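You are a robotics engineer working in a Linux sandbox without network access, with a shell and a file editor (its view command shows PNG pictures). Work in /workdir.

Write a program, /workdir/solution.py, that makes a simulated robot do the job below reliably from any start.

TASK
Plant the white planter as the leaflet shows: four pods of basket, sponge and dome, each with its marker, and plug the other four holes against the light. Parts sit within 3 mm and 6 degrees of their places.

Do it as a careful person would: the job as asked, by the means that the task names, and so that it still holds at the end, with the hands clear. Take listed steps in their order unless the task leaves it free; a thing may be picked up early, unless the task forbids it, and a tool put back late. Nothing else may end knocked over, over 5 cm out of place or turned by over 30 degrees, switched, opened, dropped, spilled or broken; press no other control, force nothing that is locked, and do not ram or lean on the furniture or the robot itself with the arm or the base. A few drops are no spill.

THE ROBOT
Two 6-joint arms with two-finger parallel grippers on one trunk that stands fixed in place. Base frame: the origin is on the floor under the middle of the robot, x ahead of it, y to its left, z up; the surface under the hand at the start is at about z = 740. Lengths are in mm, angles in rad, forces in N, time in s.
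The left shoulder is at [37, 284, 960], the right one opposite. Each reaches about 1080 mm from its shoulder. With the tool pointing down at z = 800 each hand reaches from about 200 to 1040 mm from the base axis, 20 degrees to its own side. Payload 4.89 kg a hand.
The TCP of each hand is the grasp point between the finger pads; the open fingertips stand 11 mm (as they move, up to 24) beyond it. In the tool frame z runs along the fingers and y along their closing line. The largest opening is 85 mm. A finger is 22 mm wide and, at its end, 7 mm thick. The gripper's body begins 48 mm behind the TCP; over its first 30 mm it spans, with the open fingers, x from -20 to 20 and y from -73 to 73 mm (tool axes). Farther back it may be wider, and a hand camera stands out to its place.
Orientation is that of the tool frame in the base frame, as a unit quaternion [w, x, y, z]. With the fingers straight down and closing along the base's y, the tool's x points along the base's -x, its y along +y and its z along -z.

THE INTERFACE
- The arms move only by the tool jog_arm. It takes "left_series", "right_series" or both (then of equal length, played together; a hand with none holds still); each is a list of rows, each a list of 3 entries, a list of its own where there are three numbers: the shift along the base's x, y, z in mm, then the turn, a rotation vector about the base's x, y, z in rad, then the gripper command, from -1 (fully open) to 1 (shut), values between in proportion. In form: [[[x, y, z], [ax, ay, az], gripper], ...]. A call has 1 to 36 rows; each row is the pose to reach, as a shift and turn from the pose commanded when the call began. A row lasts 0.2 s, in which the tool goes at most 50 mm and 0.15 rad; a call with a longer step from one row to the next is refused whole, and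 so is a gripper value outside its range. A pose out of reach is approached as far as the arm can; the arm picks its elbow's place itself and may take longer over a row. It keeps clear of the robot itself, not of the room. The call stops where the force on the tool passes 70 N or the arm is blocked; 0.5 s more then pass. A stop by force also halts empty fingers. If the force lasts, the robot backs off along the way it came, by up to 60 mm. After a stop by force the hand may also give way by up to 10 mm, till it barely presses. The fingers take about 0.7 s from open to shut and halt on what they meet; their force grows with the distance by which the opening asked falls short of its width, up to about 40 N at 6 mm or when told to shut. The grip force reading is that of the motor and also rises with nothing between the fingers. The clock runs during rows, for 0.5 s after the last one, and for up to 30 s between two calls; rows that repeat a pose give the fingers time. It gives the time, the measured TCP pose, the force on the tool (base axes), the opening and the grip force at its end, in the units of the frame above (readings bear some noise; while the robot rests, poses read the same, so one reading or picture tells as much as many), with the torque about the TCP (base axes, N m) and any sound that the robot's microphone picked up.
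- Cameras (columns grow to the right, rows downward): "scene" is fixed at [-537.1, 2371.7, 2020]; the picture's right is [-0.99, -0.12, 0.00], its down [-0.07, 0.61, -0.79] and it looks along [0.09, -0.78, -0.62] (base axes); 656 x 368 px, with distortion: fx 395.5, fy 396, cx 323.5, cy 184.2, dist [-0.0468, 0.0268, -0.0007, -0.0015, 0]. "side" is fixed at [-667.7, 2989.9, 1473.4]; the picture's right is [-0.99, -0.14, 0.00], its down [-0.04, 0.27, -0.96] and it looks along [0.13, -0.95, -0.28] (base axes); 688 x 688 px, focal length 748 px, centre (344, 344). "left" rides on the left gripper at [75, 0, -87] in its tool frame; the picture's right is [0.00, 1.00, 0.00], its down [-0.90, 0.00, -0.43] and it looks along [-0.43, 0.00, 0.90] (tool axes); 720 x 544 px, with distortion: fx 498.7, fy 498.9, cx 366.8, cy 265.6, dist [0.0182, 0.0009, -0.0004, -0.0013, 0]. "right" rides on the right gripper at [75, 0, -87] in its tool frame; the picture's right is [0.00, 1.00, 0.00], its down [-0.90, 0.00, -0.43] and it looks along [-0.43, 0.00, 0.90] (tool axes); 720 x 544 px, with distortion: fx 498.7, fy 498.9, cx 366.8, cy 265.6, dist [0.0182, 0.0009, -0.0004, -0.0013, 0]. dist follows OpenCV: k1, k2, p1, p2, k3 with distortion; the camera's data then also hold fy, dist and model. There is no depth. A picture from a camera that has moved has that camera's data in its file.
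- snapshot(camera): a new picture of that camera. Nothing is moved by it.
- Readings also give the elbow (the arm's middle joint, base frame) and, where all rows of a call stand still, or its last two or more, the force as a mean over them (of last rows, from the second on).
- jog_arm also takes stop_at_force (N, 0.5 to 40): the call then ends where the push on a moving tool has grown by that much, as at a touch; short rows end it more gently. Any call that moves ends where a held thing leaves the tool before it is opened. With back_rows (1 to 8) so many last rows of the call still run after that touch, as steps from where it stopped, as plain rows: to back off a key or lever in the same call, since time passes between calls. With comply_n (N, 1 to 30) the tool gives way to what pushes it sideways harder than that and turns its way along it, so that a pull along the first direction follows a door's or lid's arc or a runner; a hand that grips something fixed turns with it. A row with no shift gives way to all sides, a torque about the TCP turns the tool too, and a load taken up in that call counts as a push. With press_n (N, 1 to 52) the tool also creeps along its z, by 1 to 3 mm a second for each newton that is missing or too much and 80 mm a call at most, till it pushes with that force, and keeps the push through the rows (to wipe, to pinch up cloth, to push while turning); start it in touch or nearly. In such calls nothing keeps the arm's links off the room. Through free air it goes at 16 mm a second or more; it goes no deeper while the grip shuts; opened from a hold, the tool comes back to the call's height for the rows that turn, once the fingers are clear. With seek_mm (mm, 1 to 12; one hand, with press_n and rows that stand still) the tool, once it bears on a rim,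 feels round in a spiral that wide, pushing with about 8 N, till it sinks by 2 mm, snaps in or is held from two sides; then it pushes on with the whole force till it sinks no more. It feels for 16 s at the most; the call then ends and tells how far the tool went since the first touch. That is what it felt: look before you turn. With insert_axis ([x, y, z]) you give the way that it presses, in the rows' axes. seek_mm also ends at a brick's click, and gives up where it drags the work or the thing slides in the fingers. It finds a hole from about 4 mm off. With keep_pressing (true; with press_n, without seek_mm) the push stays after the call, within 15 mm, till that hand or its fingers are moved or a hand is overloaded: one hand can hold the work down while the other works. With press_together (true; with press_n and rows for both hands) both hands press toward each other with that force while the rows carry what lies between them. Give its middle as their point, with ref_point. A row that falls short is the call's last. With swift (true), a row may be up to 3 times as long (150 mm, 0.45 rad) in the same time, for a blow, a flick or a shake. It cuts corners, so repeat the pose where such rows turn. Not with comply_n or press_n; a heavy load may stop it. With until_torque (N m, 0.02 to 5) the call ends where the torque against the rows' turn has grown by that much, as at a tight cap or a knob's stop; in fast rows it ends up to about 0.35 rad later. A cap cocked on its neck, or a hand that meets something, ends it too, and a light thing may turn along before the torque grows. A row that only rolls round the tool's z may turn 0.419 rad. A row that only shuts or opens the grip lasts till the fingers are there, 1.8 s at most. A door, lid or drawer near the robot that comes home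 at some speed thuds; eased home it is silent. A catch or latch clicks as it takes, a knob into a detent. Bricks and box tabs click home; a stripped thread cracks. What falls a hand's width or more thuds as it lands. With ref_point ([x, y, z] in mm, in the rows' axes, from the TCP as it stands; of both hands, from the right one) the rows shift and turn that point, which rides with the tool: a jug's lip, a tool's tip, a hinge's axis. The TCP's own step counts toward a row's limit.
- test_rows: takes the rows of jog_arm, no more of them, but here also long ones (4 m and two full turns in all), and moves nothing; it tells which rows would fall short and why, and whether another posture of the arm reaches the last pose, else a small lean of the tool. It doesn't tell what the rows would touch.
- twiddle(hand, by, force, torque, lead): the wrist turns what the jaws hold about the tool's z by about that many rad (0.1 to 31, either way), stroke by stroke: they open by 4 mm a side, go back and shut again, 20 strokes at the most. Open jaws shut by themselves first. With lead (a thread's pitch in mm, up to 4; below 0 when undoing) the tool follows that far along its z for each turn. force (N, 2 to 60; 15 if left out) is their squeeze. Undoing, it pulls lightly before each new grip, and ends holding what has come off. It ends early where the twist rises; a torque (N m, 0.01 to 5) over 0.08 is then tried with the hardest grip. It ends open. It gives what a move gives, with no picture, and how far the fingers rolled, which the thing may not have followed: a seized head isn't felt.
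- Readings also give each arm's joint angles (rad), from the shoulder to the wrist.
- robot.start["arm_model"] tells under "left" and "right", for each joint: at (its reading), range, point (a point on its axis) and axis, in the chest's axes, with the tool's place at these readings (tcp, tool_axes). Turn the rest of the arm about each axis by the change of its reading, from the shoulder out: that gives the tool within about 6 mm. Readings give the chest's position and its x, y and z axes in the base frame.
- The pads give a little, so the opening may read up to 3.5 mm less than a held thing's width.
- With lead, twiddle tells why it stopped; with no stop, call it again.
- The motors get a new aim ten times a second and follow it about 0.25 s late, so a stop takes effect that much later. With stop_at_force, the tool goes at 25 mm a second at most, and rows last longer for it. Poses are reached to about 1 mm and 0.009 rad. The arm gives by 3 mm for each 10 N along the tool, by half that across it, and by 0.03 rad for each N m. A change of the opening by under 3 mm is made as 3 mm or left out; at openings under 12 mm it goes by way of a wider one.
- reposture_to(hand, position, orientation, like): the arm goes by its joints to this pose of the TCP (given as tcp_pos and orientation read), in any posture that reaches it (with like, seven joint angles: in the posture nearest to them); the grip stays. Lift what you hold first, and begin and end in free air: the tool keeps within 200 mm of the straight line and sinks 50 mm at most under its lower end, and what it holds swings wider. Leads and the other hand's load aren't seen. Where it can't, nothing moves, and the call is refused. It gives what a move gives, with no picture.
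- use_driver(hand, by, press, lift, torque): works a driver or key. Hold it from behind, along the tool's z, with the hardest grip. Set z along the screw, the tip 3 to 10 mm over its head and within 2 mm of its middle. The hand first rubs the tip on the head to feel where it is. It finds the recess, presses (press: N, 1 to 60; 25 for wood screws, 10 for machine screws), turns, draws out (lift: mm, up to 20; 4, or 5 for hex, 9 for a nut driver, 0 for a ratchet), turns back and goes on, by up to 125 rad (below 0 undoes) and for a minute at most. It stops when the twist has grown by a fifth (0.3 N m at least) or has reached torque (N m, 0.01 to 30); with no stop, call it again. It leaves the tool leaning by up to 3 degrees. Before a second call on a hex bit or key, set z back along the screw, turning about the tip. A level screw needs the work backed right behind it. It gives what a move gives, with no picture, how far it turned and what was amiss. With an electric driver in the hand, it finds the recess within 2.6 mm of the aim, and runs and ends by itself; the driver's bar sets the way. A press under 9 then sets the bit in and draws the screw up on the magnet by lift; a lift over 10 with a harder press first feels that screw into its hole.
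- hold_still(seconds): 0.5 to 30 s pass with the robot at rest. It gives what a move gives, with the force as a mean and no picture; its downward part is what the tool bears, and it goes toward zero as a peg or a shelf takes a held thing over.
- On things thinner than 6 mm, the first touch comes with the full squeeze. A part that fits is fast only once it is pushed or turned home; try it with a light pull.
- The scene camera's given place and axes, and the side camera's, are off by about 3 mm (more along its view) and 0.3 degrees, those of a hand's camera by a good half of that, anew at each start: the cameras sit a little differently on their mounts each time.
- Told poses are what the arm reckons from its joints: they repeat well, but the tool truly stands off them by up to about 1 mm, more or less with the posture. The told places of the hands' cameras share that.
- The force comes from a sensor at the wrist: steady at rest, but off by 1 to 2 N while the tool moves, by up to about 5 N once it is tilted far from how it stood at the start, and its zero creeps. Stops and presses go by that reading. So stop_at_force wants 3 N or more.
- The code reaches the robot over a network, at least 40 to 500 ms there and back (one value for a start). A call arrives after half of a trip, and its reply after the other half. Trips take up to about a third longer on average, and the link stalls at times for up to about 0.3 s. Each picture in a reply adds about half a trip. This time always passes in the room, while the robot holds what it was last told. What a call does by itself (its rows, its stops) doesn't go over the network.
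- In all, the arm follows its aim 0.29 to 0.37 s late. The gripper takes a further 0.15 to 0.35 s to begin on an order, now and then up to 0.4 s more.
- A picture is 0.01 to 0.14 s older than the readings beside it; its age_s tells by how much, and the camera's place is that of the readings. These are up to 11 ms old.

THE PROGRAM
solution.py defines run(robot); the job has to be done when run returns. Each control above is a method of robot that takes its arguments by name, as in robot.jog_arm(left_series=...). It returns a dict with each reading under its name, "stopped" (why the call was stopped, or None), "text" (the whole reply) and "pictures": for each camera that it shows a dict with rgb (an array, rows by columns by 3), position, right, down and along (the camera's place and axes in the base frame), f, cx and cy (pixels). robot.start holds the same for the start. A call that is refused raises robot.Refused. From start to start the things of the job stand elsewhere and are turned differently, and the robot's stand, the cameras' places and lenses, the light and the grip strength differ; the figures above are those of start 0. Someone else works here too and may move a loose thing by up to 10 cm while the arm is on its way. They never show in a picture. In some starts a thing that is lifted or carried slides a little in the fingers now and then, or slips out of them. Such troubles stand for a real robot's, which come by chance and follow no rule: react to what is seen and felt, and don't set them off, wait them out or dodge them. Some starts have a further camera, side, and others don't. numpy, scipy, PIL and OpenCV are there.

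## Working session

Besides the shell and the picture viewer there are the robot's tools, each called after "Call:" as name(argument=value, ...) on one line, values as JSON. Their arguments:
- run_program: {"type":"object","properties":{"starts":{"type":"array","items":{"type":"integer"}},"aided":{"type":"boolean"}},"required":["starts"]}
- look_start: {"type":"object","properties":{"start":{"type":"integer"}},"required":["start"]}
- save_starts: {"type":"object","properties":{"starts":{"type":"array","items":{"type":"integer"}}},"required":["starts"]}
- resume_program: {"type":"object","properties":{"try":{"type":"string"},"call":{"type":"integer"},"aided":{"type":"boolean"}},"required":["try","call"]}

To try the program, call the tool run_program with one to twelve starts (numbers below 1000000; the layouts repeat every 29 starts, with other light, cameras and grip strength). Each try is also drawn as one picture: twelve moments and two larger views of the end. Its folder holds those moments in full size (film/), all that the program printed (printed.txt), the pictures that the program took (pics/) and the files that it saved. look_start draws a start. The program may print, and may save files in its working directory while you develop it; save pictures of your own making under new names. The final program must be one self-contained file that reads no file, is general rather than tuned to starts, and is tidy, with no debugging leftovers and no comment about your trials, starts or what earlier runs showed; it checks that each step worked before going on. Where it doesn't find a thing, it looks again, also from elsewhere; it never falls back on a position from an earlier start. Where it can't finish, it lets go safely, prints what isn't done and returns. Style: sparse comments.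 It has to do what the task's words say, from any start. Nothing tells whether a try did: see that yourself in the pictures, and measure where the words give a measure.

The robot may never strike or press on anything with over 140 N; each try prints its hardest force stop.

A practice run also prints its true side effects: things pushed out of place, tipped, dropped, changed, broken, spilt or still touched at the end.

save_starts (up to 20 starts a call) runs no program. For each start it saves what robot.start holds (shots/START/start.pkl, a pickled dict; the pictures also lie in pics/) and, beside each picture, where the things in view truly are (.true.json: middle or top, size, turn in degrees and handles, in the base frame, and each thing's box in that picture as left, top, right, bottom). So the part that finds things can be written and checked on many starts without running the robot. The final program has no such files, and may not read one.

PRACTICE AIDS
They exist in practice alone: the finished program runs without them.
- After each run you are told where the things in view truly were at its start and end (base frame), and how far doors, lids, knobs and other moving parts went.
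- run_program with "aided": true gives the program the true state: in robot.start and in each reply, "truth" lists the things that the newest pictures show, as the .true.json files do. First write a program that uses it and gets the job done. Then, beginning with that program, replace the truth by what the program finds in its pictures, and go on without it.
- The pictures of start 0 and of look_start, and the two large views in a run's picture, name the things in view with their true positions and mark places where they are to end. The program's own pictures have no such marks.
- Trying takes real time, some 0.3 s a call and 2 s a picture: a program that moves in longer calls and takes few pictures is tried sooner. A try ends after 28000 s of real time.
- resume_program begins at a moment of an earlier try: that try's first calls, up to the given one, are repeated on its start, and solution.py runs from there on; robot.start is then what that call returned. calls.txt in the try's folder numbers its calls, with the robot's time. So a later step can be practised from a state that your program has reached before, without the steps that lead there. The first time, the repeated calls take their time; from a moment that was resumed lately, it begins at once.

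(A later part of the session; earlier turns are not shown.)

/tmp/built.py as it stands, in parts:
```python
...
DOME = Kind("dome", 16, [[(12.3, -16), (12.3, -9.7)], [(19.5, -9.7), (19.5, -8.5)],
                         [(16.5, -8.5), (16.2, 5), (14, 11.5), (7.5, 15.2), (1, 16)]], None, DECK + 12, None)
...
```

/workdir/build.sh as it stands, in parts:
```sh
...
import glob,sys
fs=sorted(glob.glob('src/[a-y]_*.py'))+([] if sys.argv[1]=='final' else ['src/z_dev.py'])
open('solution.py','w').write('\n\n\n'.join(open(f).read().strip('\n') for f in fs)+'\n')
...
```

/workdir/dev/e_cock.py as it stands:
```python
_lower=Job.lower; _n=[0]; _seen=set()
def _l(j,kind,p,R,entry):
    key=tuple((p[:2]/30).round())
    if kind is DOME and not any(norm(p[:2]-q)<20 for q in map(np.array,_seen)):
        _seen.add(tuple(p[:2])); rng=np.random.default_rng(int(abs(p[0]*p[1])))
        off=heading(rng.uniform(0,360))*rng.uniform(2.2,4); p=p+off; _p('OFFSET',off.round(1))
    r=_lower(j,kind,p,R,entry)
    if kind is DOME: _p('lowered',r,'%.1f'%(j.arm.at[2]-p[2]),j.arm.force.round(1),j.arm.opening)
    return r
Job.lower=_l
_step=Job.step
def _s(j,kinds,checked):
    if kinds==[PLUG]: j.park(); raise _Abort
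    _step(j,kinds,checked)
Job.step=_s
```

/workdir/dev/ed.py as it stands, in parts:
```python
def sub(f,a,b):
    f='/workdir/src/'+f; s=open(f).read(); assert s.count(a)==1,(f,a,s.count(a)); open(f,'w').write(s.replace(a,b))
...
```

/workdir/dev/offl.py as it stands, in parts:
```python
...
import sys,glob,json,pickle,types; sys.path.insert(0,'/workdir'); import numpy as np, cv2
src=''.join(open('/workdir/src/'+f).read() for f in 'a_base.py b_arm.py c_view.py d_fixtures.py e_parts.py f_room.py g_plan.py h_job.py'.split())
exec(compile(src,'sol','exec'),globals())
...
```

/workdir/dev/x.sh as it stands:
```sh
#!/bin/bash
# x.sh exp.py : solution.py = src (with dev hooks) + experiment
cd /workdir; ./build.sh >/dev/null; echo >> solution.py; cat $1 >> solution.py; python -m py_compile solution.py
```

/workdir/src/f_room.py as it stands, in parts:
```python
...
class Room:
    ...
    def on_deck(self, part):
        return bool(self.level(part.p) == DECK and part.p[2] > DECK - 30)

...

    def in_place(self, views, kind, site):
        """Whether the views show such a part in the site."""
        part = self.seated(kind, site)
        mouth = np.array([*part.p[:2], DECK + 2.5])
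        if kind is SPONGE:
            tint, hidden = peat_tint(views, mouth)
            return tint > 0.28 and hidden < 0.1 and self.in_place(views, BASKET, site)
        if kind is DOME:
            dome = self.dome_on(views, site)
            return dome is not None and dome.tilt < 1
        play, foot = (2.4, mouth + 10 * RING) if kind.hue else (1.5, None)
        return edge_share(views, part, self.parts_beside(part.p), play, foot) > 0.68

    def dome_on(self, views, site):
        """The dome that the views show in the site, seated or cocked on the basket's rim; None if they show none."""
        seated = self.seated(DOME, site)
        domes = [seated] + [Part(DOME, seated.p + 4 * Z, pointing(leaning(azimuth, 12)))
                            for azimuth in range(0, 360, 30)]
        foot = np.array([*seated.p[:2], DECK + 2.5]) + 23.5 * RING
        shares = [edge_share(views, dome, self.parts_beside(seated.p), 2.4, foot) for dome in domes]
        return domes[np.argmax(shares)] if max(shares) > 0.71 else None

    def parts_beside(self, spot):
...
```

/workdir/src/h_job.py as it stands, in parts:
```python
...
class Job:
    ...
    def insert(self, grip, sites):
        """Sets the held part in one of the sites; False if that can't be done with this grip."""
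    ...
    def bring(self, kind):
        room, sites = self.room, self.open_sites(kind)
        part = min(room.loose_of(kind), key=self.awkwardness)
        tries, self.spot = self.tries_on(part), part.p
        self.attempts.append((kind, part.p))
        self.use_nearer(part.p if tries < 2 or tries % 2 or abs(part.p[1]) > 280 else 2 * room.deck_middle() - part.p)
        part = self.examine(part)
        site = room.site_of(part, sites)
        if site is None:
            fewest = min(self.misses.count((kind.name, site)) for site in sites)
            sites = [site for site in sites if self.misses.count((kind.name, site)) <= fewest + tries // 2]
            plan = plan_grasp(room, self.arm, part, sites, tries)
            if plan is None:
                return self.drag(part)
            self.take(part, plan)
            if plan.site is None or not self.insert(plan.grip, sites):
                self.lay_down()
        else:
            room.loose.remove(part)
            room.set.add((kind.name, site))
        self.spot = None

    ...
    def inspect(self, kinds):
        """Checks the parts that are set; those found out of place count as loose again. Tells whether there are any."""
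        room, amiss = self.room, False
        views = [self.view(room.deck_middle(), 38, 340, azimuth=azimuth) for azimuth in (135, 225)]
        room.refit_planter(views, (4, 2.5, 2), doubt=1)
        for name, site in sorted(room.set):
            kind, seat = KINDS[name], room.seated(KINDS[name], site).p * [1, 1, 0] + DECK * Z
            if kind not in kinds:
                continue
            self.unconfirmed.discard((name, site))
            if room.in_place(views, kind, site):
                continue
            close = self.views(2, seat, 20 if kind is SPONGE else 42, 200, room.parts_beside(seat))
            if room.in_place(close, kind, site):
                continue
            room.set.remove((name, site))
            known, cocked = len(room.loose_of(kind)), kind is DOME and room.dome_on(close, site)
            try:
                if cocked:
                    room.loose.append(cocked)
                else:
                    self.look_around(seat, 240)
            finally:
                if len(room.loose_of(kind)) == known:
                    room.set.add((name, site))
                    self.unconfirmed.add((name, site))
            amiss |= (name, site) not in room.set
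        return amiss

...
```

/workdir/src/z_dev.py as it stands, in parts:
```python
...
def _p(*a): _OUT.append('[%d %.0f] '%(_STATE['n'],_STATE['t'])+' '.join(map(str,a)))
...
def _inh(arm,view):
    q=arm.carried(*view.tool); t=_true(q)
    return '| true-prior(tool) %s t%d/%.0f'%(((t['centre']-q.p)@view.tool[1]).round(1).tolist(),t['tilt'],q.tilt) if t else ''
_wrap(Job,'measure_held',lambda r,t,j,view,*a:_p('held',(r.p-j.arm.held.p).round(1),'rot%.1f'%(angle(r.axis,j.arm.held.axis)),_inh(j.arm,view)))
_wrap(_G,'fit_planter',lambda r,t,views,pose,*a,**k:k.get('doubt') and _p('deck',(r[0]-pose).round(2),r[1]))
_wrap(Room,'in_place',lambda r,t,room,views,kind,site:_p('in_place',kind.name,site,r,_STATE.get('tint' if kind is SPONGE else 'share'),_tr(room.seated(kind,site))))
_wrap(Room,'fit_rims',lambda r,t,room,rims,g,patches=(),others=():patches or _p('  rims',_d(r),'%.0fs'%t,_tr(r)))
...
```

Call:
run_program(starts=[446,447,448,449,450,451], aided=true)

```text
start 446: the program ran to its end; ended at 844 s after 345 calls; force stops 0; side effects: none; picture: runs/066_start446/film.png
truly, at the start (base frame, mm): white planter middle [623.0, 1.0, 787.0], turned -90.0 degrees; pod basket middle [493.0, 218.0, 773.0], turned 153.0 degrees; sown peat sponge middle [434.0, 391.0, 750.0], turned -89.0 degrees; pod dome middle [468.0, -155.0, 756.0], turned 103.0 degrees; hole plug middle [485.0, -314.0, 759.0], turned 67.0 degrees; basil marker middle [501.0, -384.0, 794.0], turned -90.0 degrees; pod basket middle [573.0, 251.0, 773.0], turned -90.0 degrees; sown peat sponge middle [594.0, 356.0, 768.0], turned -58.0 degrees; pod dome middle [551.0, -209.0, 765.0], turned 23.0 degrees; hole plug middle [573.0, -317.0, 759.0], turned -65.0 degrees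; dill marker middle [573.0, -384.0, 794.0], turned -90.0 degrees; pod basket middle [645.0, 251.0, 773.0], turned -90.0 degrees; sown peat sponge middle [653.0, 371.0, 759.0], turned 69.0 degrees; pod dome middle [645.0, -244.0, 765.0], turned -90.0 degrees; hole plug middle [654.0, -325.0, 759.0], turned 61.0 degrees; thyme marker middle [645.0, -384.0, 794.0], turned -90.0 degrees
truly, at the end (base frame, mm): white planter middle [623.0, 1.0, 787.0], turned -90.0 degrees; pod basket middle [591.0, 120.0, 810.0], turned 134.0 degrees; sown peat sponge middle [656.0, 47.0, 807.0], turned 148.0 degrees; pod dome middle [591.0, -23.0, 844.0], turned 109.0 degrees; hole plug middle [485.0, -314.0, 759.0], turned 67.0 degrees; basil marker middle [501.0, -384.0, 794.0], turned -90.0 degrees; pod basket middle [591.0, -24.0, 810.0], turned -121.0 degrees; sown peat sponge middle [592.0, 120.0, 807.0], turned -77.0 degrees; pod dome middle [656.0, -95.0, 844.0], turned 15.0 degrees; hole plug middle [573.0, -317.0, 759.0], turned -65.0 degrees; dill marker middle [573.0, -384.0, 794.0], turned -90.0 degrees; pod basket middle [655.0, 48.0, 810.0], turned -105.0 degrees; sown peat sponge middle [591.0, -23.0, 807.0], turned -25.0 degrees; pod dome middle [656.0, 48.0, 844.0], turned -60.0 degrees; hole plug middle [654.0, -325.0, 759.0], turned 61.0 degrees; thyme marker middle [645.0, -384.0, 794.0], turned -90.0 degrees
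232 Trying again: the dome is no longer where it was
ABORT

start 447: the program ran to its end; ended at 1007 s after 456 calls; force stops 0; side effects: none; picture: runs/066_start447/film.png
truly, at the start (base frame, mm): white planter middle [586.0, -7.0, 787.0], turned -85.0 degrees; pod basket middle [455.0, 186.0, 755.0], turned -153.0 degrees; sown peat sponge middle [487.0, 395.0, 750.0], turned 4.0 degrees; pod dome middle [429.0, -157.0, 756.0], turned -150.0 degrees; hole plug middle [449.0, -275.0, 759.0], turned -43.0 degrees; basil marker middle [451.0, -384.0, 794.0], turned -90.0 degrees; pod basket middle [523.0, 251.0, 773.0], turned -90.0 degrees; sown peat sponge middle [523.0, 326.0, 768.0], turned -90.0 degrees; pod dome middle [523.0, -244.0, 765.0], turned -90.0 degrees; hole plug middle [523.0, -317.0, 759.0], turned -65.0 degrees; dill marker middle [523.0, -384.0, 794.0], turned -90.0 degrees; pod basket middle [595.0, 251.0, 773.0], turned -90.0 degrees; sown peat sponge middle [610.0, 359.0, 768.0], turned 34.0 degrees; pod dome middle [603.0, -214.0, 765.0], turned -133.0 degrees; hole plug middle [595.0, -317.0, 759.0], turned -40.0 degrees; thyme marker middle [595.0, -384.0, 794.0], turned -90.0 degrees
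truly, at the end (base frame, mm): white planter middle [586.0, -7.0, 787.0], turned -85.0 degrees; pod basket middle [626.0, -101.0, 810.0], turned -121.0 degrees; sown peat sponge middle [626.0, -101.0, 807.0], turned -91.0 degrees; pod dome middle [557.0, -34.0, 844.0], turned -91.0 degrees; hole plug middle [449.0, -275.0, 759.0], turned -43.0 degrees; basil marker middle [451.0, -384.0, 794.0], turned -90.0 degrees; pod basket middle [545.0, 109.0, 810.0], turned -97.0 degrees; sown peat sponge middle [546.0, 109.0, 807.0], turned -116.0 degrees; pod dome middle [625.0, -101.0, 844.0], turned -70.0 degrees; hole plug middle [523.0, -317.0, 759.0], turned -65.0 degrees; dill marker middle [523.0, -384.0, 794.0], turned -90.0 degrees; pod basket middle [615.0, 43.0, 810.0], turned -117.0 degrees; sown peat sponge middle [616.0, 43.0, 807.0], turned 15.0 degrees; pod dome middle [545.0, 108.0, 844.0], turned -45.0 degrees; hole plug middle [595.0, -317.0, 759.0], turned -40.0 degrees; thyme marker middle [595.0, -384.0, 794.0], turned -90.0 degrees
252 Trying again: the dome is no longer where it was
ABORT

start 448: the program ran to its end; ended at 886 s after 401 calls; force stops 0; side effects: none; picture: runs/066_start448/film.png
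truly, at the start (base frame, mm): white planter middle [463.0, -11.0, 787.0], turned -88.0 degrees; pod basket middle [305.0, 233.0, 752.0], turned -64.0 degrees; sown peat sponge middle [361.0, 310.0, 768.0], turned 93.0 degrees; pod dome middle [389.0, -245.0, 765.0], turned 135.0 degrees; hole plug middle [364.0, -313.0, 759.0], turned -25.0 degrees; pod basket middle [473.0, 251.0, 773.0], turned -90.0 degrees; sown peat sponge middle [473.0, 326.0, 768.0], turned -90.0 degrees; pod dome middle [473.0, -241.0, 765.0], turned -92.0 degrees; hole plug middle [470.0, -314.0, 759.0], turned -67.0 degrees; dill marker middle [468.0, -381.0, 794.0], turned -92.0 degrees; pod basket middle [548.0, 218.0, 773.0], turned 89.0 degrees; sown peat sponge middle [585.0, 384.0, 750.0], turned 166.0 degrees; pod dome middle [544.0, -244.0, 765.0], turned -92.0 degrees; hole plug middle [542.0, -317.0, 759.0], turned -42.0 degrees; thyme marker middle [540.0, -384.0, 794.0], turned -92.0 degrees; pod basket middle [638.0, 160.0, 764.0], turned 65.0 degrees
truly, at the end (base frame, mm): white planter middle [463.0, -11.0, 787.0], turned -88.0 degrees; pod basket middle [500.0, -106.0, 810.0], turned 127.0 degrees; sown peat sponge middle [425.0, 106.0, 807.0], turned 84.0 degrees; pod dome middle [432.0, -37.0, 844.0], turned 161.0 degrees; hole plug middle [364.0, -313.0, 759.0], turned -25.0 degrees; basil marker middle [396.0, -379.0, 794.0], turned -92.0 degrees; pod basket middle [426.0, 106.0, 810.0], turned -117.0 degrees; sown peat sponge middle [494.0, 37.0, 807.0], turned -118.0 degrees; pod dome middle [500.0, -106.0, 844.0], turned -73.0 degrees; hole plug middle [470.0, -314.0, 759.0], turned -67.0 degrees; dill marker middle [468.0, -381.0, 794.0], turned -92.0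 degrees; pod basket middle [493.0, 37.0, 810.0], turned 61.0 degrees; sown peat sponge middle [500.0, -106.0, 807.0], turned 56.0 degrees; pod dome middle [493.0, 37.0, 844.0], turned -61.0 degrees; hole plug middle [542.0, -317.0, 759.0], turned -42.0 degrees; thyme marker middle [540.0, -384.0, 794.0], turned -92.0 degrees
ABORT

start 449: the program ran to its end; ended at 705 s after 339 calls; force stops 0; side effects: none; picture: runs/066_start449/film.png
truly, at the start (base frame, mm): white planter middle [557.0, -22.0, 787.0], turned -33.0 degrees; pod basket middle [451.0, 201.0, 773.0], turned -90.0 degrees; sown peat sponge middle [420.0, 280.0, 768.0], turned -93.0 degrees; pod dome middle [421.0, -226.0, 756.0], turned 33.0 degrees; pod basket middle [523.0, 201.0, 773.0], turned -90.0 degrees; sown peat sponge middle [523.0, 276.0, 768.0], turned -90.0 degrees; pod dome middle [539.0, -300.0, 765.0], turned -91.0 degrees; hole plug middle [538.0, -373.0, 759.0], turned -66.0 degrees; pod basket middle [595.0, 201.0, 773.0], turned -90.0 degrees; sown peat sponge middle [612.0, 331.0, 750.0], turned -10.0 degrees; pod dome middle [503.0, -222.0, 756.0], turned 78.0 degrees; hole plug middle [610.0, -375.0, 759.0], turned -41.0 degrees; thyme marker middle [608.0, -442.0, 794.0], turned -91.0 degrees; pod basket middle [667.0, 201.0, 773.0], turned -90.0 degrees; sown peat sponge middle [667.0, 276.0, 768.0], turned -90.0 degrees; pod dome middle [671.0, -220.0, 756.0], turned -59.0 degrees
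truly, at the end (base frame, mm): white planter middle [557.0, -22.0, 787.0], turned -33.0 degrees; pod basket middle [441.0, 17.0, 810.0], turned -123.0 degrees; sown peat sponge middle [441.0, 17.0, 807.0], turned -140.0 degrees; pod dome middle [441.0, 16.0, 848.0], turned 69.0 degrees; hole plug middle [442.0, -387.0, 759.0], turned 81.0 degrees; basil marker middle [464.0, -438.0, 794.0], turned -91.0 degrees; pod basket middle [536.0, 31.0, 810.0], turned -124.0 degrees; sown peat sponge middle [536.0, 30.0, 807.0], turned -122.0 degrees; pod dome middle [657.0, -49.0, 844.0], turned -98.0 degrees; hole plug middle [538.0, -373.0, 759.0], turned -66.0 degrees; dill marker middle [536.0, -440.0, 794.0], turned -91.0 degrees; pod basket middle [561.0, -61.0, 810.0], turned -123.0 degrees; sown peat sponge middle [656.0, -48.0, 807.0], turned -121.0 degrees; pod dome middle [561.0, -62.0, 844.0], turned 104.0 degrees; hole plug middle [610.0, -375.0, 759.0], turned -41.0 degrees; thyme marker middle [608.0, -442.0, 794.0], turned -91.0 degrees
283 Trying again: the hand met something on the way to the dome
ABORT

start 450: the program ran to its end; ended at 887 s after 403 calls; force stops 0; side effects: none; picture: runs/066_start450/film.png
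truly, at the start (base frame, mm): white planter middle [683.0, 22.0, 787.0], turned -117.0 degrees; pod basket middle [551.0, 251.0, 773.0], turned -90.0 degrees; sown peat sponge middle [486.0, 301.0, 750.0], turned -72.0 degrees; pod dome middle [551.0, -244.0, 765.0], turned -90.0 degrees; hole plug middle [551.0, -317.0, 759.0], turned -90.0 degrees; basil marker middle [551.0, -384.0, 794.0], turned -90.0 degrees; pod basket middle [623.0, 251.0, 773.0], turned -90.0 degrees; sown peat sponge middle [581.0, 381.0, 750.0], turned 1.0 degrees; pod dome middle [612.0, -210.0, 765.0], turned 48.0 degrees; hole plug middle [623.0, -317.0, 759.0], turned -65.0 degrees; dill marker middle [623.0, -384.0, 794.0], turned -90.0 degrees; pod basket middle [695.0, 251.0, 773.0], turned -90.0 degrees; sown peat sponge middle [654.0, 381.0, 750.0], turned 17.0 degrees; pod dome middle [695.0, -244.0, 765.0], turned -90.0 degrees; hole plug middle [695.0, -317.0, 759.0], turned -40.0 degrees; thyme marker middle [695.0, -384.0, 794.0], turned -90.0 degrees
truly, at the end (base frame, mm): white planter middle [683.0, 22.0, 787.0], turned -117.0 degrees; pod basket middle [709.0, 142.0, 810.0], turned -87.0 degrees; sown peat sponge middle [668.0, -79.0, 807.0], turned 167.0 degrees; pod dome middle [667.0, -79.0, 844.0], turned -69.0 degrees; hole plug middle [551.0, -317.0, 759.0], turned -90.0 degrees; basil marker middle [551.0, -384.0, 794.0], turned -90.0 degrees; pod basket middle [644.0, 14.0, 810.0], turned -116.0 degrees; sown peat sponge middle [644.0, 15.0, 807.0], turned -116.0 degrees; pod dome middle [644.0, 15.0, 844.0], turned 85.0 degrees; hole plug middle [623.0, -317.0, 759.0], turned -65.0 degrees; dill marker middle [623.0, -384.0, 794.0], turned -90.0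 degrees; pod basket middle [668.0, -79.0, 810.0], turned -87.0 degrees; sown peat sponge middle [733.0, 49.0, 807.0], turned -34.0 degrees; pod dome middle [709.0, 142.0, 844.0], turned -57.0 degrees; hole plug middle [695.0, -317.0, 759.0], turned -40.0 degrees; thyme marker middle [695.0, -384.0, 794.0], turned -90.0 degrees
ABORT

start 451: the program ran to its end; ended at 959 s after 408 calls; force stops 0; side effects: none; picture: runs/066_start451/film.png
truly, at the start (base frame, mm): white planter middle [649.0, -50.0, 787.0], turned -94.0 degrees; pod basket middle [518.0, 189.0, 773.0], turned 35.0 degrees; sown peat sponge middle [483.0, 285.0, 750.0], turned 94.0 degrees; pod dome middle [511.0, -238.0, 757.0], turned -64.0 degrees; hole plug middle [494.0, -370.0, 751.0], turned 106.0 degrees; basil marker middle [551.0, -434.0, 794.0], turned -90.0 degrees; pod basket middle [623.0, 201.0, 773.0], turned -90.0 degrees; sown peat sponge middle [651.0, 333.0, 750.0], turned 162.0 degrees; pod dome middle [623.0, -294.0, 765.0], turned -90.0 degrees; hole plug middle [604.0, -368.0, 759.0], turned 115.0 degrees; dill marker middle [623.0, -434.0, 794.0], turned -90.0 degrees; pod basket middle [700.0, 168.0, 773.0], turned 139.0 degrees; sown peat sponge middle [691.0, 331.0, 750.0], turned 0.0 degrees; pod dome middle [682.0, -263.0, 765.0], turned 11.0 degrees; hole plug middle [695.0, -367.0, 759.0], turned -40.0 degrees; thyme marker middle [695.0, -434.0, 794.0], turned -90.0 degrees
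truly, at the end (base frame, mm): white planter middle [649.0, -50.0, 787.0], turned -94.0 degrees; pod basket middle [626.0, 71.0, 810.0], turned 16.0 degrees; sown peat sponge middle [685.0, -6.0, 807.0], turned -81.0 degrees; pod dome middle [673.0, -149.0, 844.0], turned -66.0 degrees; hole plug middle [494.0, -370.0, 751.0], turned 106.0 degrees; basil marker middle [551.0, -434.0, 794.0], turned -90.0 degrees; pod basket middle [616.0, -72.0, 810.0], turned -124.0 degrees; sown peat sponge middle [616.0, -72.0, 807.0], turned 0.0 degrees; pod dome middle [616.0, -72.0, 844.0], turned -52.0 degrees; hole plug middle [604.0, -368.0, 759.0], turned 115.0 degrees; dill marker middle [623.0, -434.0, 794.0], turned -90.0 degrees; pod basket middle [685.0, -6.0, 810.0], turned 86.0 degrees; sown peat sponge middle [673.0, -150.0, 807.0], turned -143.0 degrees; pod dome middle [685.0, -6.0, 844.0], turned 77.0 degrees; hole plug middle [695.0, -367.0, 759.0], turned -40.0 degrees; thyme marker middle [695.0, -434.0, 794.0], turned -90.0 degrees
255 Trying again: the dome is no longer where it was
ABORT
```

```bash
cd /workdir; for d in runs/066_*; do echo == $d; awk '/OFFSET/{f=1} f' $d/dev.txt | grep "OFFSET\|lowered\|heard\|in_place dome . False\|>>\|held .*rot[1-9]" | sed 's/^\[\([0-9]*\) [0-9]*\]/\1/; s/OFFSET.*/OFF/; s/\(lowered [A-Za-z]* [-0-9.]*\).*/\1/; s/in_place dome//; s/true d.*\] t/T/; s/| true-prior(tool)//' | cut -c1-70 | tr '\n' ';' | sed 's/  */ /g' | cut -c1-1300; echo; done; awk -F'[][ ]' '$2>=250' runs/066_start449/dev.txt | grep -v "deck" | cut -c1-150
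```

```text
== runs/066_start446
266 OFF;268 lowered True 1.6;284 OFF;286 lowered True 1.9;302 OFF;304 lowered False 4.0;311 lowered True -0.1;329 OFF;331 lowered False 4.4;338 lowered True -0.4;

== runs/066_start447
239 OFF;241 lowered True 0.9;252 >> Trying again: the dome is no longer where it was;273 OFF;275 lowered False 3.8;282 lowered True 0.3;301 OFF;303 lowered True 1.9;321 OFF;323 lowered True 0.8;329 0 False (0.77, 0.77) | T0 y-45;333 3 False (0.52, 0.82) ;337 3 False (0.5, 0.8) | T12 y-55;337 4 False (0.6, 0.93) | T11 y-134;341 4 False (0.63, 0.92) | T11 y-134;358 lowered False 3.9;365 lowered False 3.1;372 lowered True 1.2;392 lowered True 0.6;398 0 False (0.74, 0.84) | T0 y-45;402 4 False (0.64, 0.91) | T11 y-117;406 4 False (0.56, 0.82) | T11 y-117;425 lowered True 1.0;431 4 False (0.54, 0.92) | T11 y-110;435 4 False (0.5, 0.93) | T11 y-110;453 lowered True 0.0;

== runs/066_start448
244 OFF;246 lowered False 4.1;253 lowered True 1.0;279 OFF;281 lowered True 2.6;311 OFF;313 lowered False 4.0;320 lowered True -0.0;336 OFF;338 lowered True 1.5;344 0 False (0.49, 0.77) | T12 y-44;348 0 False (0.43, 0.8) | T12 y-44;348 7 False (0.5, 0.89) | T12 y-75;352 7 False (0.34, 0.9) | T12 y-75;370 lowered True 0.5;390 lowered True 0.3;396 0 False (0.69, 0.78) | T0 y-70;

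== runs/066_start449
217 OFF;219 lowered True 2.3;249 OFF;251 lowered False 3.5;258 lowered True 0.2;283 >> Trying again: the hand met something on the way to the dome;305 OFF;307 lowered False 4.1;314 lowered True 0.0;330 OFF;332 lowered True -0.4;

== runs/066_start450
240 OFF;242 lowered True 1.6;258 OFF;260 lowered False 3.2;267 lowered True 0.7;285 OFF;287 lowered False 4.8;294 lowered True -0.1;330 OFF;332 lowered True 1.4;338 7 False (0.59, 0.87) | T11 y-77;342 7 False (0.44, 0.88) | T11 y-77;369 lowered True 0.7;375 7 False (0.62, 0.83) | T11 y-57;379 7 False (0.42, 0.93) | T11 y-57;396 lowered True 0.2;

== runs/066_start451
244 OFF;246 lowered True 1.5;255 >> Trying again: the dome is no longer where it was;294 OFF;296 lowered True 1.9;313 OFF;315 lowered True 1.2;331 OFF;333 lowered False 3.0;340 lowered True 0.4;346 7 False (0.4, 0.75) | T14 y-56;350 7 False (0.34, 0.94) | T14 y-56;370 lowered True -0.3;376 7 False (0.57, 0.85) | T15 y-63;380 7 False (0.41, 0.88) | T15 y-63;401 lowered True -0.3;

[251 530]    stopped: stopped in row 7 (right hand): the force on the tool changed by as muc
[251 530] lowered False 3.5 [ 0.4 -0.2  1.2] 33.1
[254 534] held [-0.  -0.2 -2.8] rot0.0 | true-prior(tool) [0.1, 0.1, -2.5] t6/0
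[258 541] lowered True 0.2 [0.7 0.1 2.3] 32.9
[258 541] release dome [561.7, -62.0, 844.2] t0 az-53 m0.00 F [0.7, 0.1, 2.3] w32.9
[264 552] examine dome [539.7, -300.6, 765.0] t0 az0 m0.05  | true d[0.7, -0.6, 0.0] t0 y-91
[264 552] plan c0.2 w32.4 open32 tool tilt 0 lean 0 twist 2 site 3 0.3s
[283 588]    stopped: stopped in row 10 (right hand): the force on the tool changed by as mu
[283 588] >> Trying again: the hand met something on the way to the dome
[289 598] examine dome [539.9, -300.2, 765.0] t0 az0 m0.05  | true d[0.9, -0.2, 0.0] t0 y-92
[289 598] searched dome [ 540. -301.  765.] 230 lacking 0
[294 611] examine dome [671.8, -219.8, 756.0] t0 az0 m0.20  | true d[0.8, 0.2, 0.0] t0 y-59
[294 611] plan c0.2 w32.4 open32 tool tilt 0 lean 0 twist -21 site 3 0.3s
[301 629] took ask33.5 w33.1 f2.6 [ 0.4 -0.  19.6]
[303 632] held [ 0. -0.  0.] rot0.0 | true-prior(tool) [-0.1, 0.4, -0.2] t0/0
[305 636] OFFSET [-0.5 -3.9  0. ]
[307 640]    stopped: stopped in row 7 (right hand): the force on the tool changed by as muc
[307 640] lowered False 4.1 [0.6 0.  0.8] 33.1
[310 644] held [ 0.   0.3 -2.5] rot0.0 | true-prior(tool) [0.1, 1.5, -1.1] t6/0
[314 650] lowered True 0.0 [ 0.5 -0.1  2.1] 33.1
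[314 650] release dome [536.5, 31.1, 844.0] t0 az-38 m0.00 F [0.5, -0.1, 2.1] w33.1
[320 662] examine dome [539.8, -300.4, 765.0] t0 az0 m0.05  | true d[0.8, -0.4, 0.0] t0 y-92
[320 662] plan c-0.2 w32.4 open32 tool tilt 0 lean 0 twist 32 site 7 0.3s
[326 679] took ask33.5 w33.1 f1.3 [ 0.3 -0.  19.4]
[328 680] held [ 0. -0.  0.] rot0.0 | true-prior(tool) [0.4, 0.6, -0.3] t0/0
[330 684] OFFSET [ 1.1 -2.1  0. ]
[332 689] lowered True -0.4 [0.  0.3 1.3] 33.1
[332 689] release dome [658.4, -49.8, 843.6] t0 az-170 m0.00 F [0.0, 0.3, 1.3] w33.1
[338 701] in_place dome 0 True (0.96, 0.94)  | true d[0.2, 0.7, -4.0] t12 y69
[338 701] in_place dome 3 True (0.84, 0.78)  | true d[0.6, -0.5, 0.0] t0 y-19
[338 701] in_place dome 4 True (0.91, 0.56)  | true d[0.4, -0.6, 0.0] t0 y104
[338 701] in_place dome 7 True (0.89, 0.66)  | true d[-0.2, 0.2, 0.0] t0 y-98
[339 705] end real 692s cpu 66s
```

```bash
cd /workdir; python - <<'EOF'
import sys; sys.path.insert(0,'dev')
from ed import *
sub('f_room.py','''    def in_place(self, views, kind, site):
        """Whether the views show such a part in the site."""
''','''    def in_place(self, views, kind, site, wary=0.0):
        """Whether the views show such a part in the site."""
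''')
sub('f_room.py','''            dome = self.dome_on(views, site)
''','''            dome = self.dome_on(views, site, wary)
''')
sub('f_room.py','''    def dome_on(self, views, site):
        """The dome that the views show in the site, seated or cocked on the basket's rim; None if they show none."""
''','''    def dome_on(self, views, site, wary=0.0):
        """The dome that the views show in the site, or None: cocked on the rim, unless seated fits better by wary."""
''')
sub('f_room.py','''        return domes[np.argmax(shares)] if max(shares) > 0.71 else None
''','''        best = np.argmax([shares[0] - wary, *shares[1:]])
        return domes[best] if shares[best] > 0.71 else None
''')
sub('h_job.py','''            if room.in_place(views, kind, site):
                continue
            close''','''            if room.in_place(views, kind, site, wary=0.15):
                continue
            close''')
sub('h_job.py','''            if plan.site is None or not self.insert(plan.grip, sites):
''','''            may_have_shifted = kind is DOME and room.on_deck(part)
            if plan.site is None or may_have_shifted or not self.insert(plan.grip, sites):
''')
sub('z_dev.py',"lambda r,t,room,views,kind,site:_p('in_place'","lambda r,t,room,views,kind,site,**k:_p('in_place'")
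EOF
sed -n '/^def open_spots/,$p' src/g_plan.py; dev/x.sh dev/e_cock.py; for d in runs/066_*; do grep "in_place dome . True" $d/dev.txt | sed 's/.*True (//; s/).*//' ; done | awk -F, '{printf "%.2f\n", $1-$2}' | sort -n | tr '\n' ' '
```

```text
def open_spots(room, arm, parts):
    """Level places on the table and the boards, as (cost, spot), the roomiest and handiest first."""
    near, wall, _ = room.table.min(axis=0)
    spots = grid(np.arange(near + 50, room.planter[0] + 300, 15), arm.sign * np.arange(-60, 560, 15), 0)
    x, y = spots[:, :2].T
    spots[:, 2] = room.level(spots)
    space = np.minimum(room.leaflet_distance(spots + 60 * Z), room.planter_distance(spots + 60 * Z)) / 1.5
    space = np.minimum(space, parts_distance(spots + 15 * Z, parts, 110))
    costs = np.linalg.norm(spots - arm.p, axis=1) / 300 + (110 - np.minimum(space, 110)) / 30
    for excess in (near + 80 - x, x - room.planter[0] - 120, wall + 200 - y, 3 * (45 - space)):
        costs += np.maximum(excess, 0) / 15
    fit = (room.level(spots, 32) == room.level(spots, -32)) & (space > 28) & (spots[:, 2] <= BOARD) & (y > wall + 130)
    return [(costs[i], spots[i]) for i in np.argsort(costs) if fit[i]]


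def resting_poses(room, arm, attempt):
    """Tool poses, the best first, for laying the held part in the open, upright or so that it is easier to take."""
    parts, kind = room.parts(), arm.held.kind
    spots = open_spots(room, arm, parts)[:200:2]
    options = []
    for pitch, yaw in itertools.product(np.arange(-60, 61, 4), range(-120, 121, 30)):
        R = turn(Z, yaw) @ turn(Y, pitch) @ upright_tool()
        part = arm.carried(np.zeros(3), R)
        if part.tilt < 3 and not kind.hue:
            cost = 0
        else:
            cost = 3 + {DOME.name: part.tilt / 20, PLUG.name: part.tilt / 7}.get(kind.name, abs(part.tilt - 82) / 8)
            cost += angle(part.axis * [1, 1, 0], heading(arm.sign * (95, 50, -70)[attempt % 3])) / 35
        hand = hand_spheres(arm.opening)
        lowest = min(part.points()[:, 2].min() - 0.8, (hand[:, :3] @ R[2] - hand[:, 3]).min() - 2.5)
        if part.points()[:, 2].min() - lowest < 12:
            cost += (part.points()[:, 2].min() - lowest) / 5 + (yaw / 150) ** 2
            options += [(cost + extra, spot - [part.p[0], part.p[1], lowest], R) for extra, spot in spots]
    for _, p, R in sorted(options, key=lambda option: option[0]):
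        if arm.reaches(p, R) and arm.reaches(p + 50 * Z, R):
            poses = [(p + shift, R) for shift in (0, 20 * Z, -25 * R[:, 2], -45 * R[:, 2])]
            gaps = clearance(room, arm, poses, arm.opening + 14, parts)
            if gaps[0] > 1 and min(gaps[1:]) > 12:
                yield p, R
0.01 0.02 0.06 0.16 0.16 0.17 0.17 0.18 0.21 0.22 0.22 0.22 0.22 0.22 0.23 0.23 0.23 0.24 0.25 0.25 0.25 0.25 0.26 0.26 0.28 0.29 0.29 0.30 0.30 0.30 0.31 0.31 0.32 0.32 0.33 0.34 0.35 0.41 0.41 0.42 0.43 0.48 
```

Call:
run_program(starts=[447,449,451,452,453,454], aided=true)

```text
start 447: the program ran to its end; ended at 937 s after 425 calls; force stops 0; side effects: none; picture: runs/067_start447/film.png
truly, at the start (base frame, mm): white planter middle [586.0, -7.0, 787.0], turned -85.0 degrees; pod basket middle [455.0, 186.0, 755.0], turned -153.0 degrees; sown peat sponge middle [487.0, 395.0, 750.0], turned 4.0 degrees; pod dome middle [429.0, -157.0, 756.0], turned -150.0 degrees; hole plug middle [449.0, -275.0, 759.0], turned -43.0 degrees; basil marker middle [451.0, -384.0, 794.0], turned -90.0 degrees; pod basket middle [523.0, 251.0, 773.0], turned -90.0 degrees; sown peat sponge middle [523.0, 326.0, 768.0], turned -90.0 degrees; pod dome middle [523.0, -244.0, 765.0], turned -90.0 degrees; hole plug middle [523.0, -317.0, 759.0], turned -65.0 degrees; dill marker middle [523.0, -384.0, 794.0], turned -90.0 degrees; pod basket middle [595.0, 251.0, 773.0], turned -90.0 degrees; sown peat sponge middle [610.0, 359.0, 768.0], turned 34.0 degrees; pod dome middle [603.0, -214.0, 765.0], turned -133.0 degrees; hole plug middle [595.0, -317.0, 759.0], turned -40.0 degrees; thyme marker middle [595.0, -384.0, 794.0], turned -90.0 degrees
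truly, at the end (base frame, mm): white planter middle [586.0, -7.0, 787.0], turned -85.0 degrees; pod basket middle [626.0, -101.0, 810.0], turned -121.0 degrees; sown peat sponge middle [626.0, -102.0, 807.0], turned -82.0 degrees; pod dome middle [625.0, -101.0, 844.0], turned -137.0 degrees; hole plug middle [449.0, -275.0, 759.0], turned -43.0 degrees; basil marker middle [451.0, -384.0, 794.0], turned -90.0 degrees; pod basket middle [545.0, 108.0, 810.0], turned -116.0 degrees; sown peat sponge middle [545.0, 108.0, 807.0], turned -115.0 degrees; pod dome middle [557.0, -34.0, 844.0], turned -174.0 degrees; hole plug middle [523.0, -317.0, 759.0], turned -65.0 degrees; dill marker middle [523.0, -384.0, 794.0], turned -90.0 degrees; pod basket middle [615.0, 43.0, 810.0], turned -116.0 degrees; sown peat sponge middle [615.0, 42.0, 807.0], turned 15.0 degrees; pod dome middle [545.0, 109.0, 844.0], turned -42.0 degrees; hole plug middle [595.0, -317.0, 759.0], turned -40.0 degrees; thyme marker middle [595.0, -384.0, 794.0], turned -90.0 degrees
ABORT

start 449: the program ran to its end; ended at 924 s after 442 calls; force stops 0; side effects: none; picture: runs/067_start449/film.png
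truly, at the start (base frame, mm): white planter middle [557.0, -22.0, 787.0], turned -33.0 degrees; pod basket middle [451.0, 201.0, 773.0], turned -90.0 degrees; sown peat sponge middle [420.0, 280.0, 768.0], turned -93.0 degrees; pod dome middle [421.0, -226.0, 756.0], turned 33.0 degrees; pod basket middle [523.0, 201.0, 773.0], turned -90.0 degrees; sown peat sponge middle [523.0, 276.0, 768.0], turned -90.0 degrees; pod dome middle [539.0, -300.0, 765.0], turned -91.0 degrees; hole plug middle [538.0, -373.0, 759.0], turned -66.0 degrees; pod basket middle [595.0, 201.0, 773.0], turned -90.0 degrees; sown peat sponge middle [612.0, 331.0, 750.0], turned -10.0 degrees; pod dome middle [503.0, -222.0, 756.0], turned 78.0 degrees; hole plug middle [610.0, -375.0, 759.0], turned -41.0 degrees; thyme marker middle [608.0, -442.0, 794.0], turned -91.0 degrees; pod basket middle [667.0, 201.0, 773.0], turned -90.0 degrees; sown peat sponge middle [667.0, 276.0, 768.0], turned -90.0 degrees; pod dome middle [671.0, -220.0, 756.0], turned -59.0 degrees
truly, at the end (base frame, mm): white planter middle [557.0, -22.0, 787.0], turned -33.0 degrees; pod basket middle [440.0, 18.0, 810.0], turned -123.0 degrees; sown peat sponge middle [440.0, 18.0, 807.0], turned -129.0 degrees; pod dome middle [441.0, 17.0, 844.0], turned 72.0 degrees; hole plug middle [442.0, -387.0, 759.0], turned 81.0 degrees; basil marker middle [464.0, -438.0, 794.0], turned -91.0 degrees; pod basket middle [536.0, 32.0, 810.0], turned -123.0 degrees; sown peat sponge middle [535.0, 32.0, 807.0], turned -124.0 degrees; pod dome middle [656.0, -49.0, 844.0], turned -96.0 degrees; hole plug middle [538.0, -373.0, 759.0], turned -66.0 degrees; dill marker middle [536.0, -440.0, 794.0], turned -91.0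 degrees; pod basket middle [561.0, -61.0, 810.0], turned -123.0 degrees; sown peat sponge middle [656.0, -49.0, 807.0], turned -126.0 degrees; pod dome middle [561.0, -62.0, 844.0], turned 104.0 degrees; hole plug middle [610.0, -375.0, 759.0], turned -41.0 degrees; thyme marker middle [608.0, -442.0, 794.0], turned -91.0 degrees
309 Trying again: the hand met something on the way to the dome
ABORT

start 451: the program ran to its end; ended at 1281 s after 539 calls; force stops 0; side effects: none; picture: runs/067_start451/film.png
truly, at the start (base frame, mm): white planter middle [649.0, -50.0, 787.0], turned -94.0 degrees; pod basket middle [518.0, 189.0, 773.0], turned 35.0 degrees; sown peat sponge middle [483.0, 285.0, 750.0], turned 94.0 degrees; pod dome middle [511.0, -238.0, 757.0], turned -64.0 degrees; hole plug middle [494.0, -370.0, 751.0], turned 106.0 degrees; basil marker middle [551.0, -434.0, 794.0], turned -90.0 degrees; pod basket middle [623.0, 201.0, 773.0], turned -90.0 degrees; sown peat sponge middle [651.0, 333.0, 750.0], turned 162.0 degrees; pod dome middle [623.0, -294.0, 765.0], turned -90.0 degrees; hole plug middle [604.0, -368.0, 759.0], turned 115.0 degrees; dill marker middle [623.0, -434.0, 794.0], turned -90.0 degrees; pod basket middle [700.0, 168.0, 773.0], turned 139.0 degrees; sown peat sponge middle [691.0, 331.0, 750.0], turned 0.0 degrees; pod dome middle [682.0, -263.0, 765.0], turned 11.0 degrees; hole plug middle [695.0, -367.0, 759.0], turned -40.0 degrees; thyme marker middle [695.0, -434.0, 794.0], turned -90.0 degrees
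truly, at the end (base frame, mm): white planter middle [649.0, -50.0, 787.0], turned -94.0 degrees; pod basket middle [627.0, 71.0, 810.0], turned 19.0 degrees; sown peat sponge middle [674.0, -149.0, 807.0], turned -48.0 degrees; pod dome middle [673.0, -149.0, 844.0], turned -55.0 degrees; hole plug middle [494.0, -370.0, 751.0], turned 106.0 degrees; basil marker middle [551.0, -434.0, 794.0], turned -90.0 degrees; pod basket middle [616.0, -73.0, 810.0], turned -124.0 degrees; sown peat sponge middle [616.0, -73.0, 807.0], turned -36.0 degrees; pod dome middle [615.0, -73.0, 844.0], turned 23.0 degrees; hole plug middle [604.0, -368.0, 759.0], turned 115.0 degrees; dill marker middle [623.0, -434.0, 794.0], turned -90.0 degrees; pod basket middle [684.0, -5.0, 810.0], turned 90.0 degrees; sown peat sponge middle [684.0, -5.0, 807.0], turned -165.0 degrees; pod dome middle [683.0, -4.0, 844.0], turned 75.0 degrees; hole plug middle [695.0, -367.0, 759.0], turned -40.0 degrees; thyme marker middle [695.0, -434.0, 794.0], turned -90.0 degrees
173 Trying again: the sponge slipped out of the fingers
ABORT

start 452: the program ran to its end; ended at 1224 s after 498 calls; force stops 0; side effects: none; picture: runs/067_start452/film.png
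truly, at the start (base frame, mm): white planter middle [750.0, -12.0, 787.0], turned -97.0 degrees; pod basket middle [575.0, 215.0, 773.0], turned -149.0 degrees; sown peat sponge middle [559.0, 389.0, 750.0], turned 165.0 degrees; pod dome middle [614.0, -144.0, 756.0], turned -99.0 degrees; hole plug middle [575.0, -275.0, 759.0], turned -145.0 degrees; basil marker middle [594.0, -385.0, 794.0], turned -94.0 degrees; pod basket middle [687.0, 295.0, 773.0], turned 121.0 degrees; sown peat sponge middle [648.0, 371.0, 759.0], turned 128.0 degrees; pod dome middle [675.0, -249.0, 765.0], turned -94.0 degrees; hole plug middle [670.0, -322.0, 759.0], turned -69.0 degrees; dill marker middle [666.0, -389.0, 794.0], turned -94.0 degrees; pod basket middle [758.0, 188.0, 755.0], turned -145.0 degrees; sown peat sponge middle [704.0, 358.0, 768.0], turned -83.0 degrees; pod dome middle [747.0, -254.0, 765.0], turned -94.0 degrees; hole plug middle [742.0, -327.0, 759.0], turned -44.0 degrees; thyme marker middle [738.0, -394.0, 794.0], turned -94.0 degrees
truly, at the end (base frame, mm): white planter middle [750.0, -12.0, 787.0], turned -97.0 degrees; pod basket middle [732.0, 110.0, 810.0], turned -151.0 degrees; sown peat sponge middle [771.0, -112.0, 807.0], turned -21.0 degrees; pod dome middle [732.0, 111.0, 844.0], turned 130.0 degrees; hole plug middle [575.0, -275.0, 759.0], turned -145.0 degrees; basil marker middle [594.0, -385.0, 794.0], turned -94.0 degrees; pod basket middle [716.0, -32.0, 810.0], turned 98.0 degrees; sown peat sponge middle [732.0, 111.0, 807.0], turned 30.0 degrees; pod dome middle [715.0, -32.0, 844.0], turned -39.0 degrees; hole plug middle [670.0, -322.0, 759.0], turned -69.0 degrees; dill marker middle [666.0, -389.0, 794.0], turned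 -94.0 degrees; pod basket middle [771.0, -112.0, 810.0], turned 61.0 degrees; sown peat sponge middle [716.0, -32.0, 807.0], turned -99.0 degrees; pod dome middle [770.0, -112.0, 844.0], turned -89.0 degrees; hole plug middle [742.0, -327.0, 759.0], turned -44.0 degrees; thyme marker middle [738.0, -394.0, 794.0], turned -94.0 degrees
159 Trying again: the basket slipped out of the fingers
ABORT

start 453: the program ran to its end; ended at 983 s after 439 calls; force stops 0; side effects: none; picture: runs/067_start453/film.png
truly, at the start (base frame, mm): white planter middle [605.0, 6.0, 787.0], turned -87.0 degrees; pod basket middle [501.0, 251.0, 773.0], turned -90.0 degrees; sown peat sponge middle [460.0, 332.0, 768.0], turned 166.0 degrees; pod dome middle [467.0, -176.0, 756.0], turned -19.0 degrees; pod basket middle [563.0, 192.0, 764.0], turned -87.0 degrees; sown peat sponge middle [584.0, 358.0, 768.0], turned 55.0 degrees; pod dome middle [563.0, -205.0, 765.0], turned 128.0 degrees; hole plug middle [573.0, -317.0, 759.0], turned -65.0 degrees; pod basket middle [645.0, 251.0, 773.0], turned -90.0 degrees; sown peat sponge middle [655.0, 387.0, 750.0], turned 174.0 degrees; pod dome middle [640.0, -188.0, 759.0], turned 101.0 degrees; hole plug middle [645.0, -317.0, 759.0], turned -40.0 degrees; thyme marker middle [645.0, -384.0, 794.0], turned -90.0 degrees; pod basket middle [733.0, 116.0, 764.0], turned -178.0 degrees; sown peat sponge middle [717.0, 326.0, 768.0], turned -90.0 degrees; pod dome middle [717.0, -244.0, 765.0], turned -90.0 degrees
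truly, at the end (base frame, mm): white planter middle [605.0, 6.0, 787.0], turned -87.0 degrees; pod basket middle [568.0, 123.0, 810.0], turned -103.0 degrees; sown peat sponge middle [568.0, 123.0, 807.0], turned 156.0 degrees; pod dome middle [642.0, -90.0, 844.0], turned -44.0 degrees; hole plug middle [448.0, -333.0, 755.0], turned 50.0 degrees; basil marker middle [501.0, -384.0, 794.0], turned -90.0 degrees; pod basket middle [641.0, -89.0, 810.0], turned -51.0 degrees; sown peat sponge middle [575.0, -21.0, 807.0], turned 29.0 degrees; pod dome middle [574.0, -21.0, 844.0], turned 110.0 degrees; hole plug middle [573.0, -317.0, 759.0], turned -65.0 degrees; dill marker middle [573.0, -384.0, 794.0], turned -90.0 degrees; pod basket middle [575.0, -21.0, 810.0], turned -117.0 degrees; sown peat sponge middle [642.0, -90.0, 807.0], turned 14.0 degrees; pod dome middle [568.0, 124.0, 844.0], turned 58.0 degrees; hole plug middle [645.0, -317.0, 759.0], turned -40.0 degrees; thyme marker middle [645.0, -384.0, 794.0], turned -90.0 degrees
ABORT

start 454: the program ran to its end; ended at 1251 s after 470 calls; force stops 0; side effects: none; picture: runs/067_start454/film.png
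truly, at the start (base frame, mm): white planter middle [513.0, -7.0, 787.0], turned -14.0 degrees; pod basket middle [401.0, 251.0, 773.0], turned -90.0 degrees; sown peat sponge middle [399.0, 355.0, 768.0], turned -86.0 degrees; hole plug middle [389.0, -316.0, 759.0], turned -60.0 degrees; pod basket middle [473.0, 251.0, 773.0], turned -90.0 degrees; sown peat sponge middle [510.0, 381.0, 750.0], turned 175.0 degrees; pod dome middle [473.0, -244.0, 765.0], turned -90.0 degrees; hole plug middle [473.0, -317.0, 759.0], turned -65.0 degrees; dill marker middle [473.0, -384.0, 794.0], turned -90.0 degrees; pod basket middle [524.0, 184.0, 755.0], turned 20.0 degrees; sown peat sponge middle [566.0, 355.0, 768.0], turned 166.0 degrees; pod dome middle [563.0, -190.0, 757.0], turned -77.0 degrees; hole plug middle [545.0, -317.0, 759.0], turned -40.0 degrees; thyme marker middle [545.0, -384.0, 794.0], turned -90.0 degrees; pod basket middle [639.0, 186.0, 755.0], turned 161.0 degrees; sown peat sponge middle [617.0, 326.0, 768.0], turned -90.0 degrees
truly, at the end (base frame, mm): white planter middle [513.0, -7.0, 787.0], turned -14.0 degrees; pod basket middle [390.0, -8.0, 810.0], turned -134.0 degrees; sown peat sponge middle [390.0, -9.0, 807.0], turned -111.0 degrees; pod dome middle [615.0, -1.0, 844.0], turned -47.0 degrees; hole plug middle [389.0, -316.0, 759.0], turned -59.0 degrees; basil marker middle [401.0, -384.0, 794.0], turned -90.0 degrees; pod basket middle [475.0, 36.0, 810.0], turned -119.0 degrees; sown peat sponge middle [615.0, 1.0, 807.0], turned 19.0 degrees; pod dome middle [475.0, 35.0, 844.0], turned -90.0 degrees; hole plug middle [473.0, -317.0, 759.0], turned -65.0 degrees; dill marker middle [473.0, -384.0, 794.0], turned -90.0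 degrees; pod basket middle [530.0, -43.0, 810.0], turned 133.0 degrees; sown peat sponge middle [475.0, 36.0, 807.0], turned 140.0 degrees; pod dome middle [390.0, -9.0, 844.0], turned -40.0 degrees; hole plug middle [545.0, -317.0, 759.0], turned -40.0 degrees; thyme marker middle [545.0, -384.0, 794.0], turned -90.0 degrees
275 Trying again: there is no free way for the arm
ABORT
```

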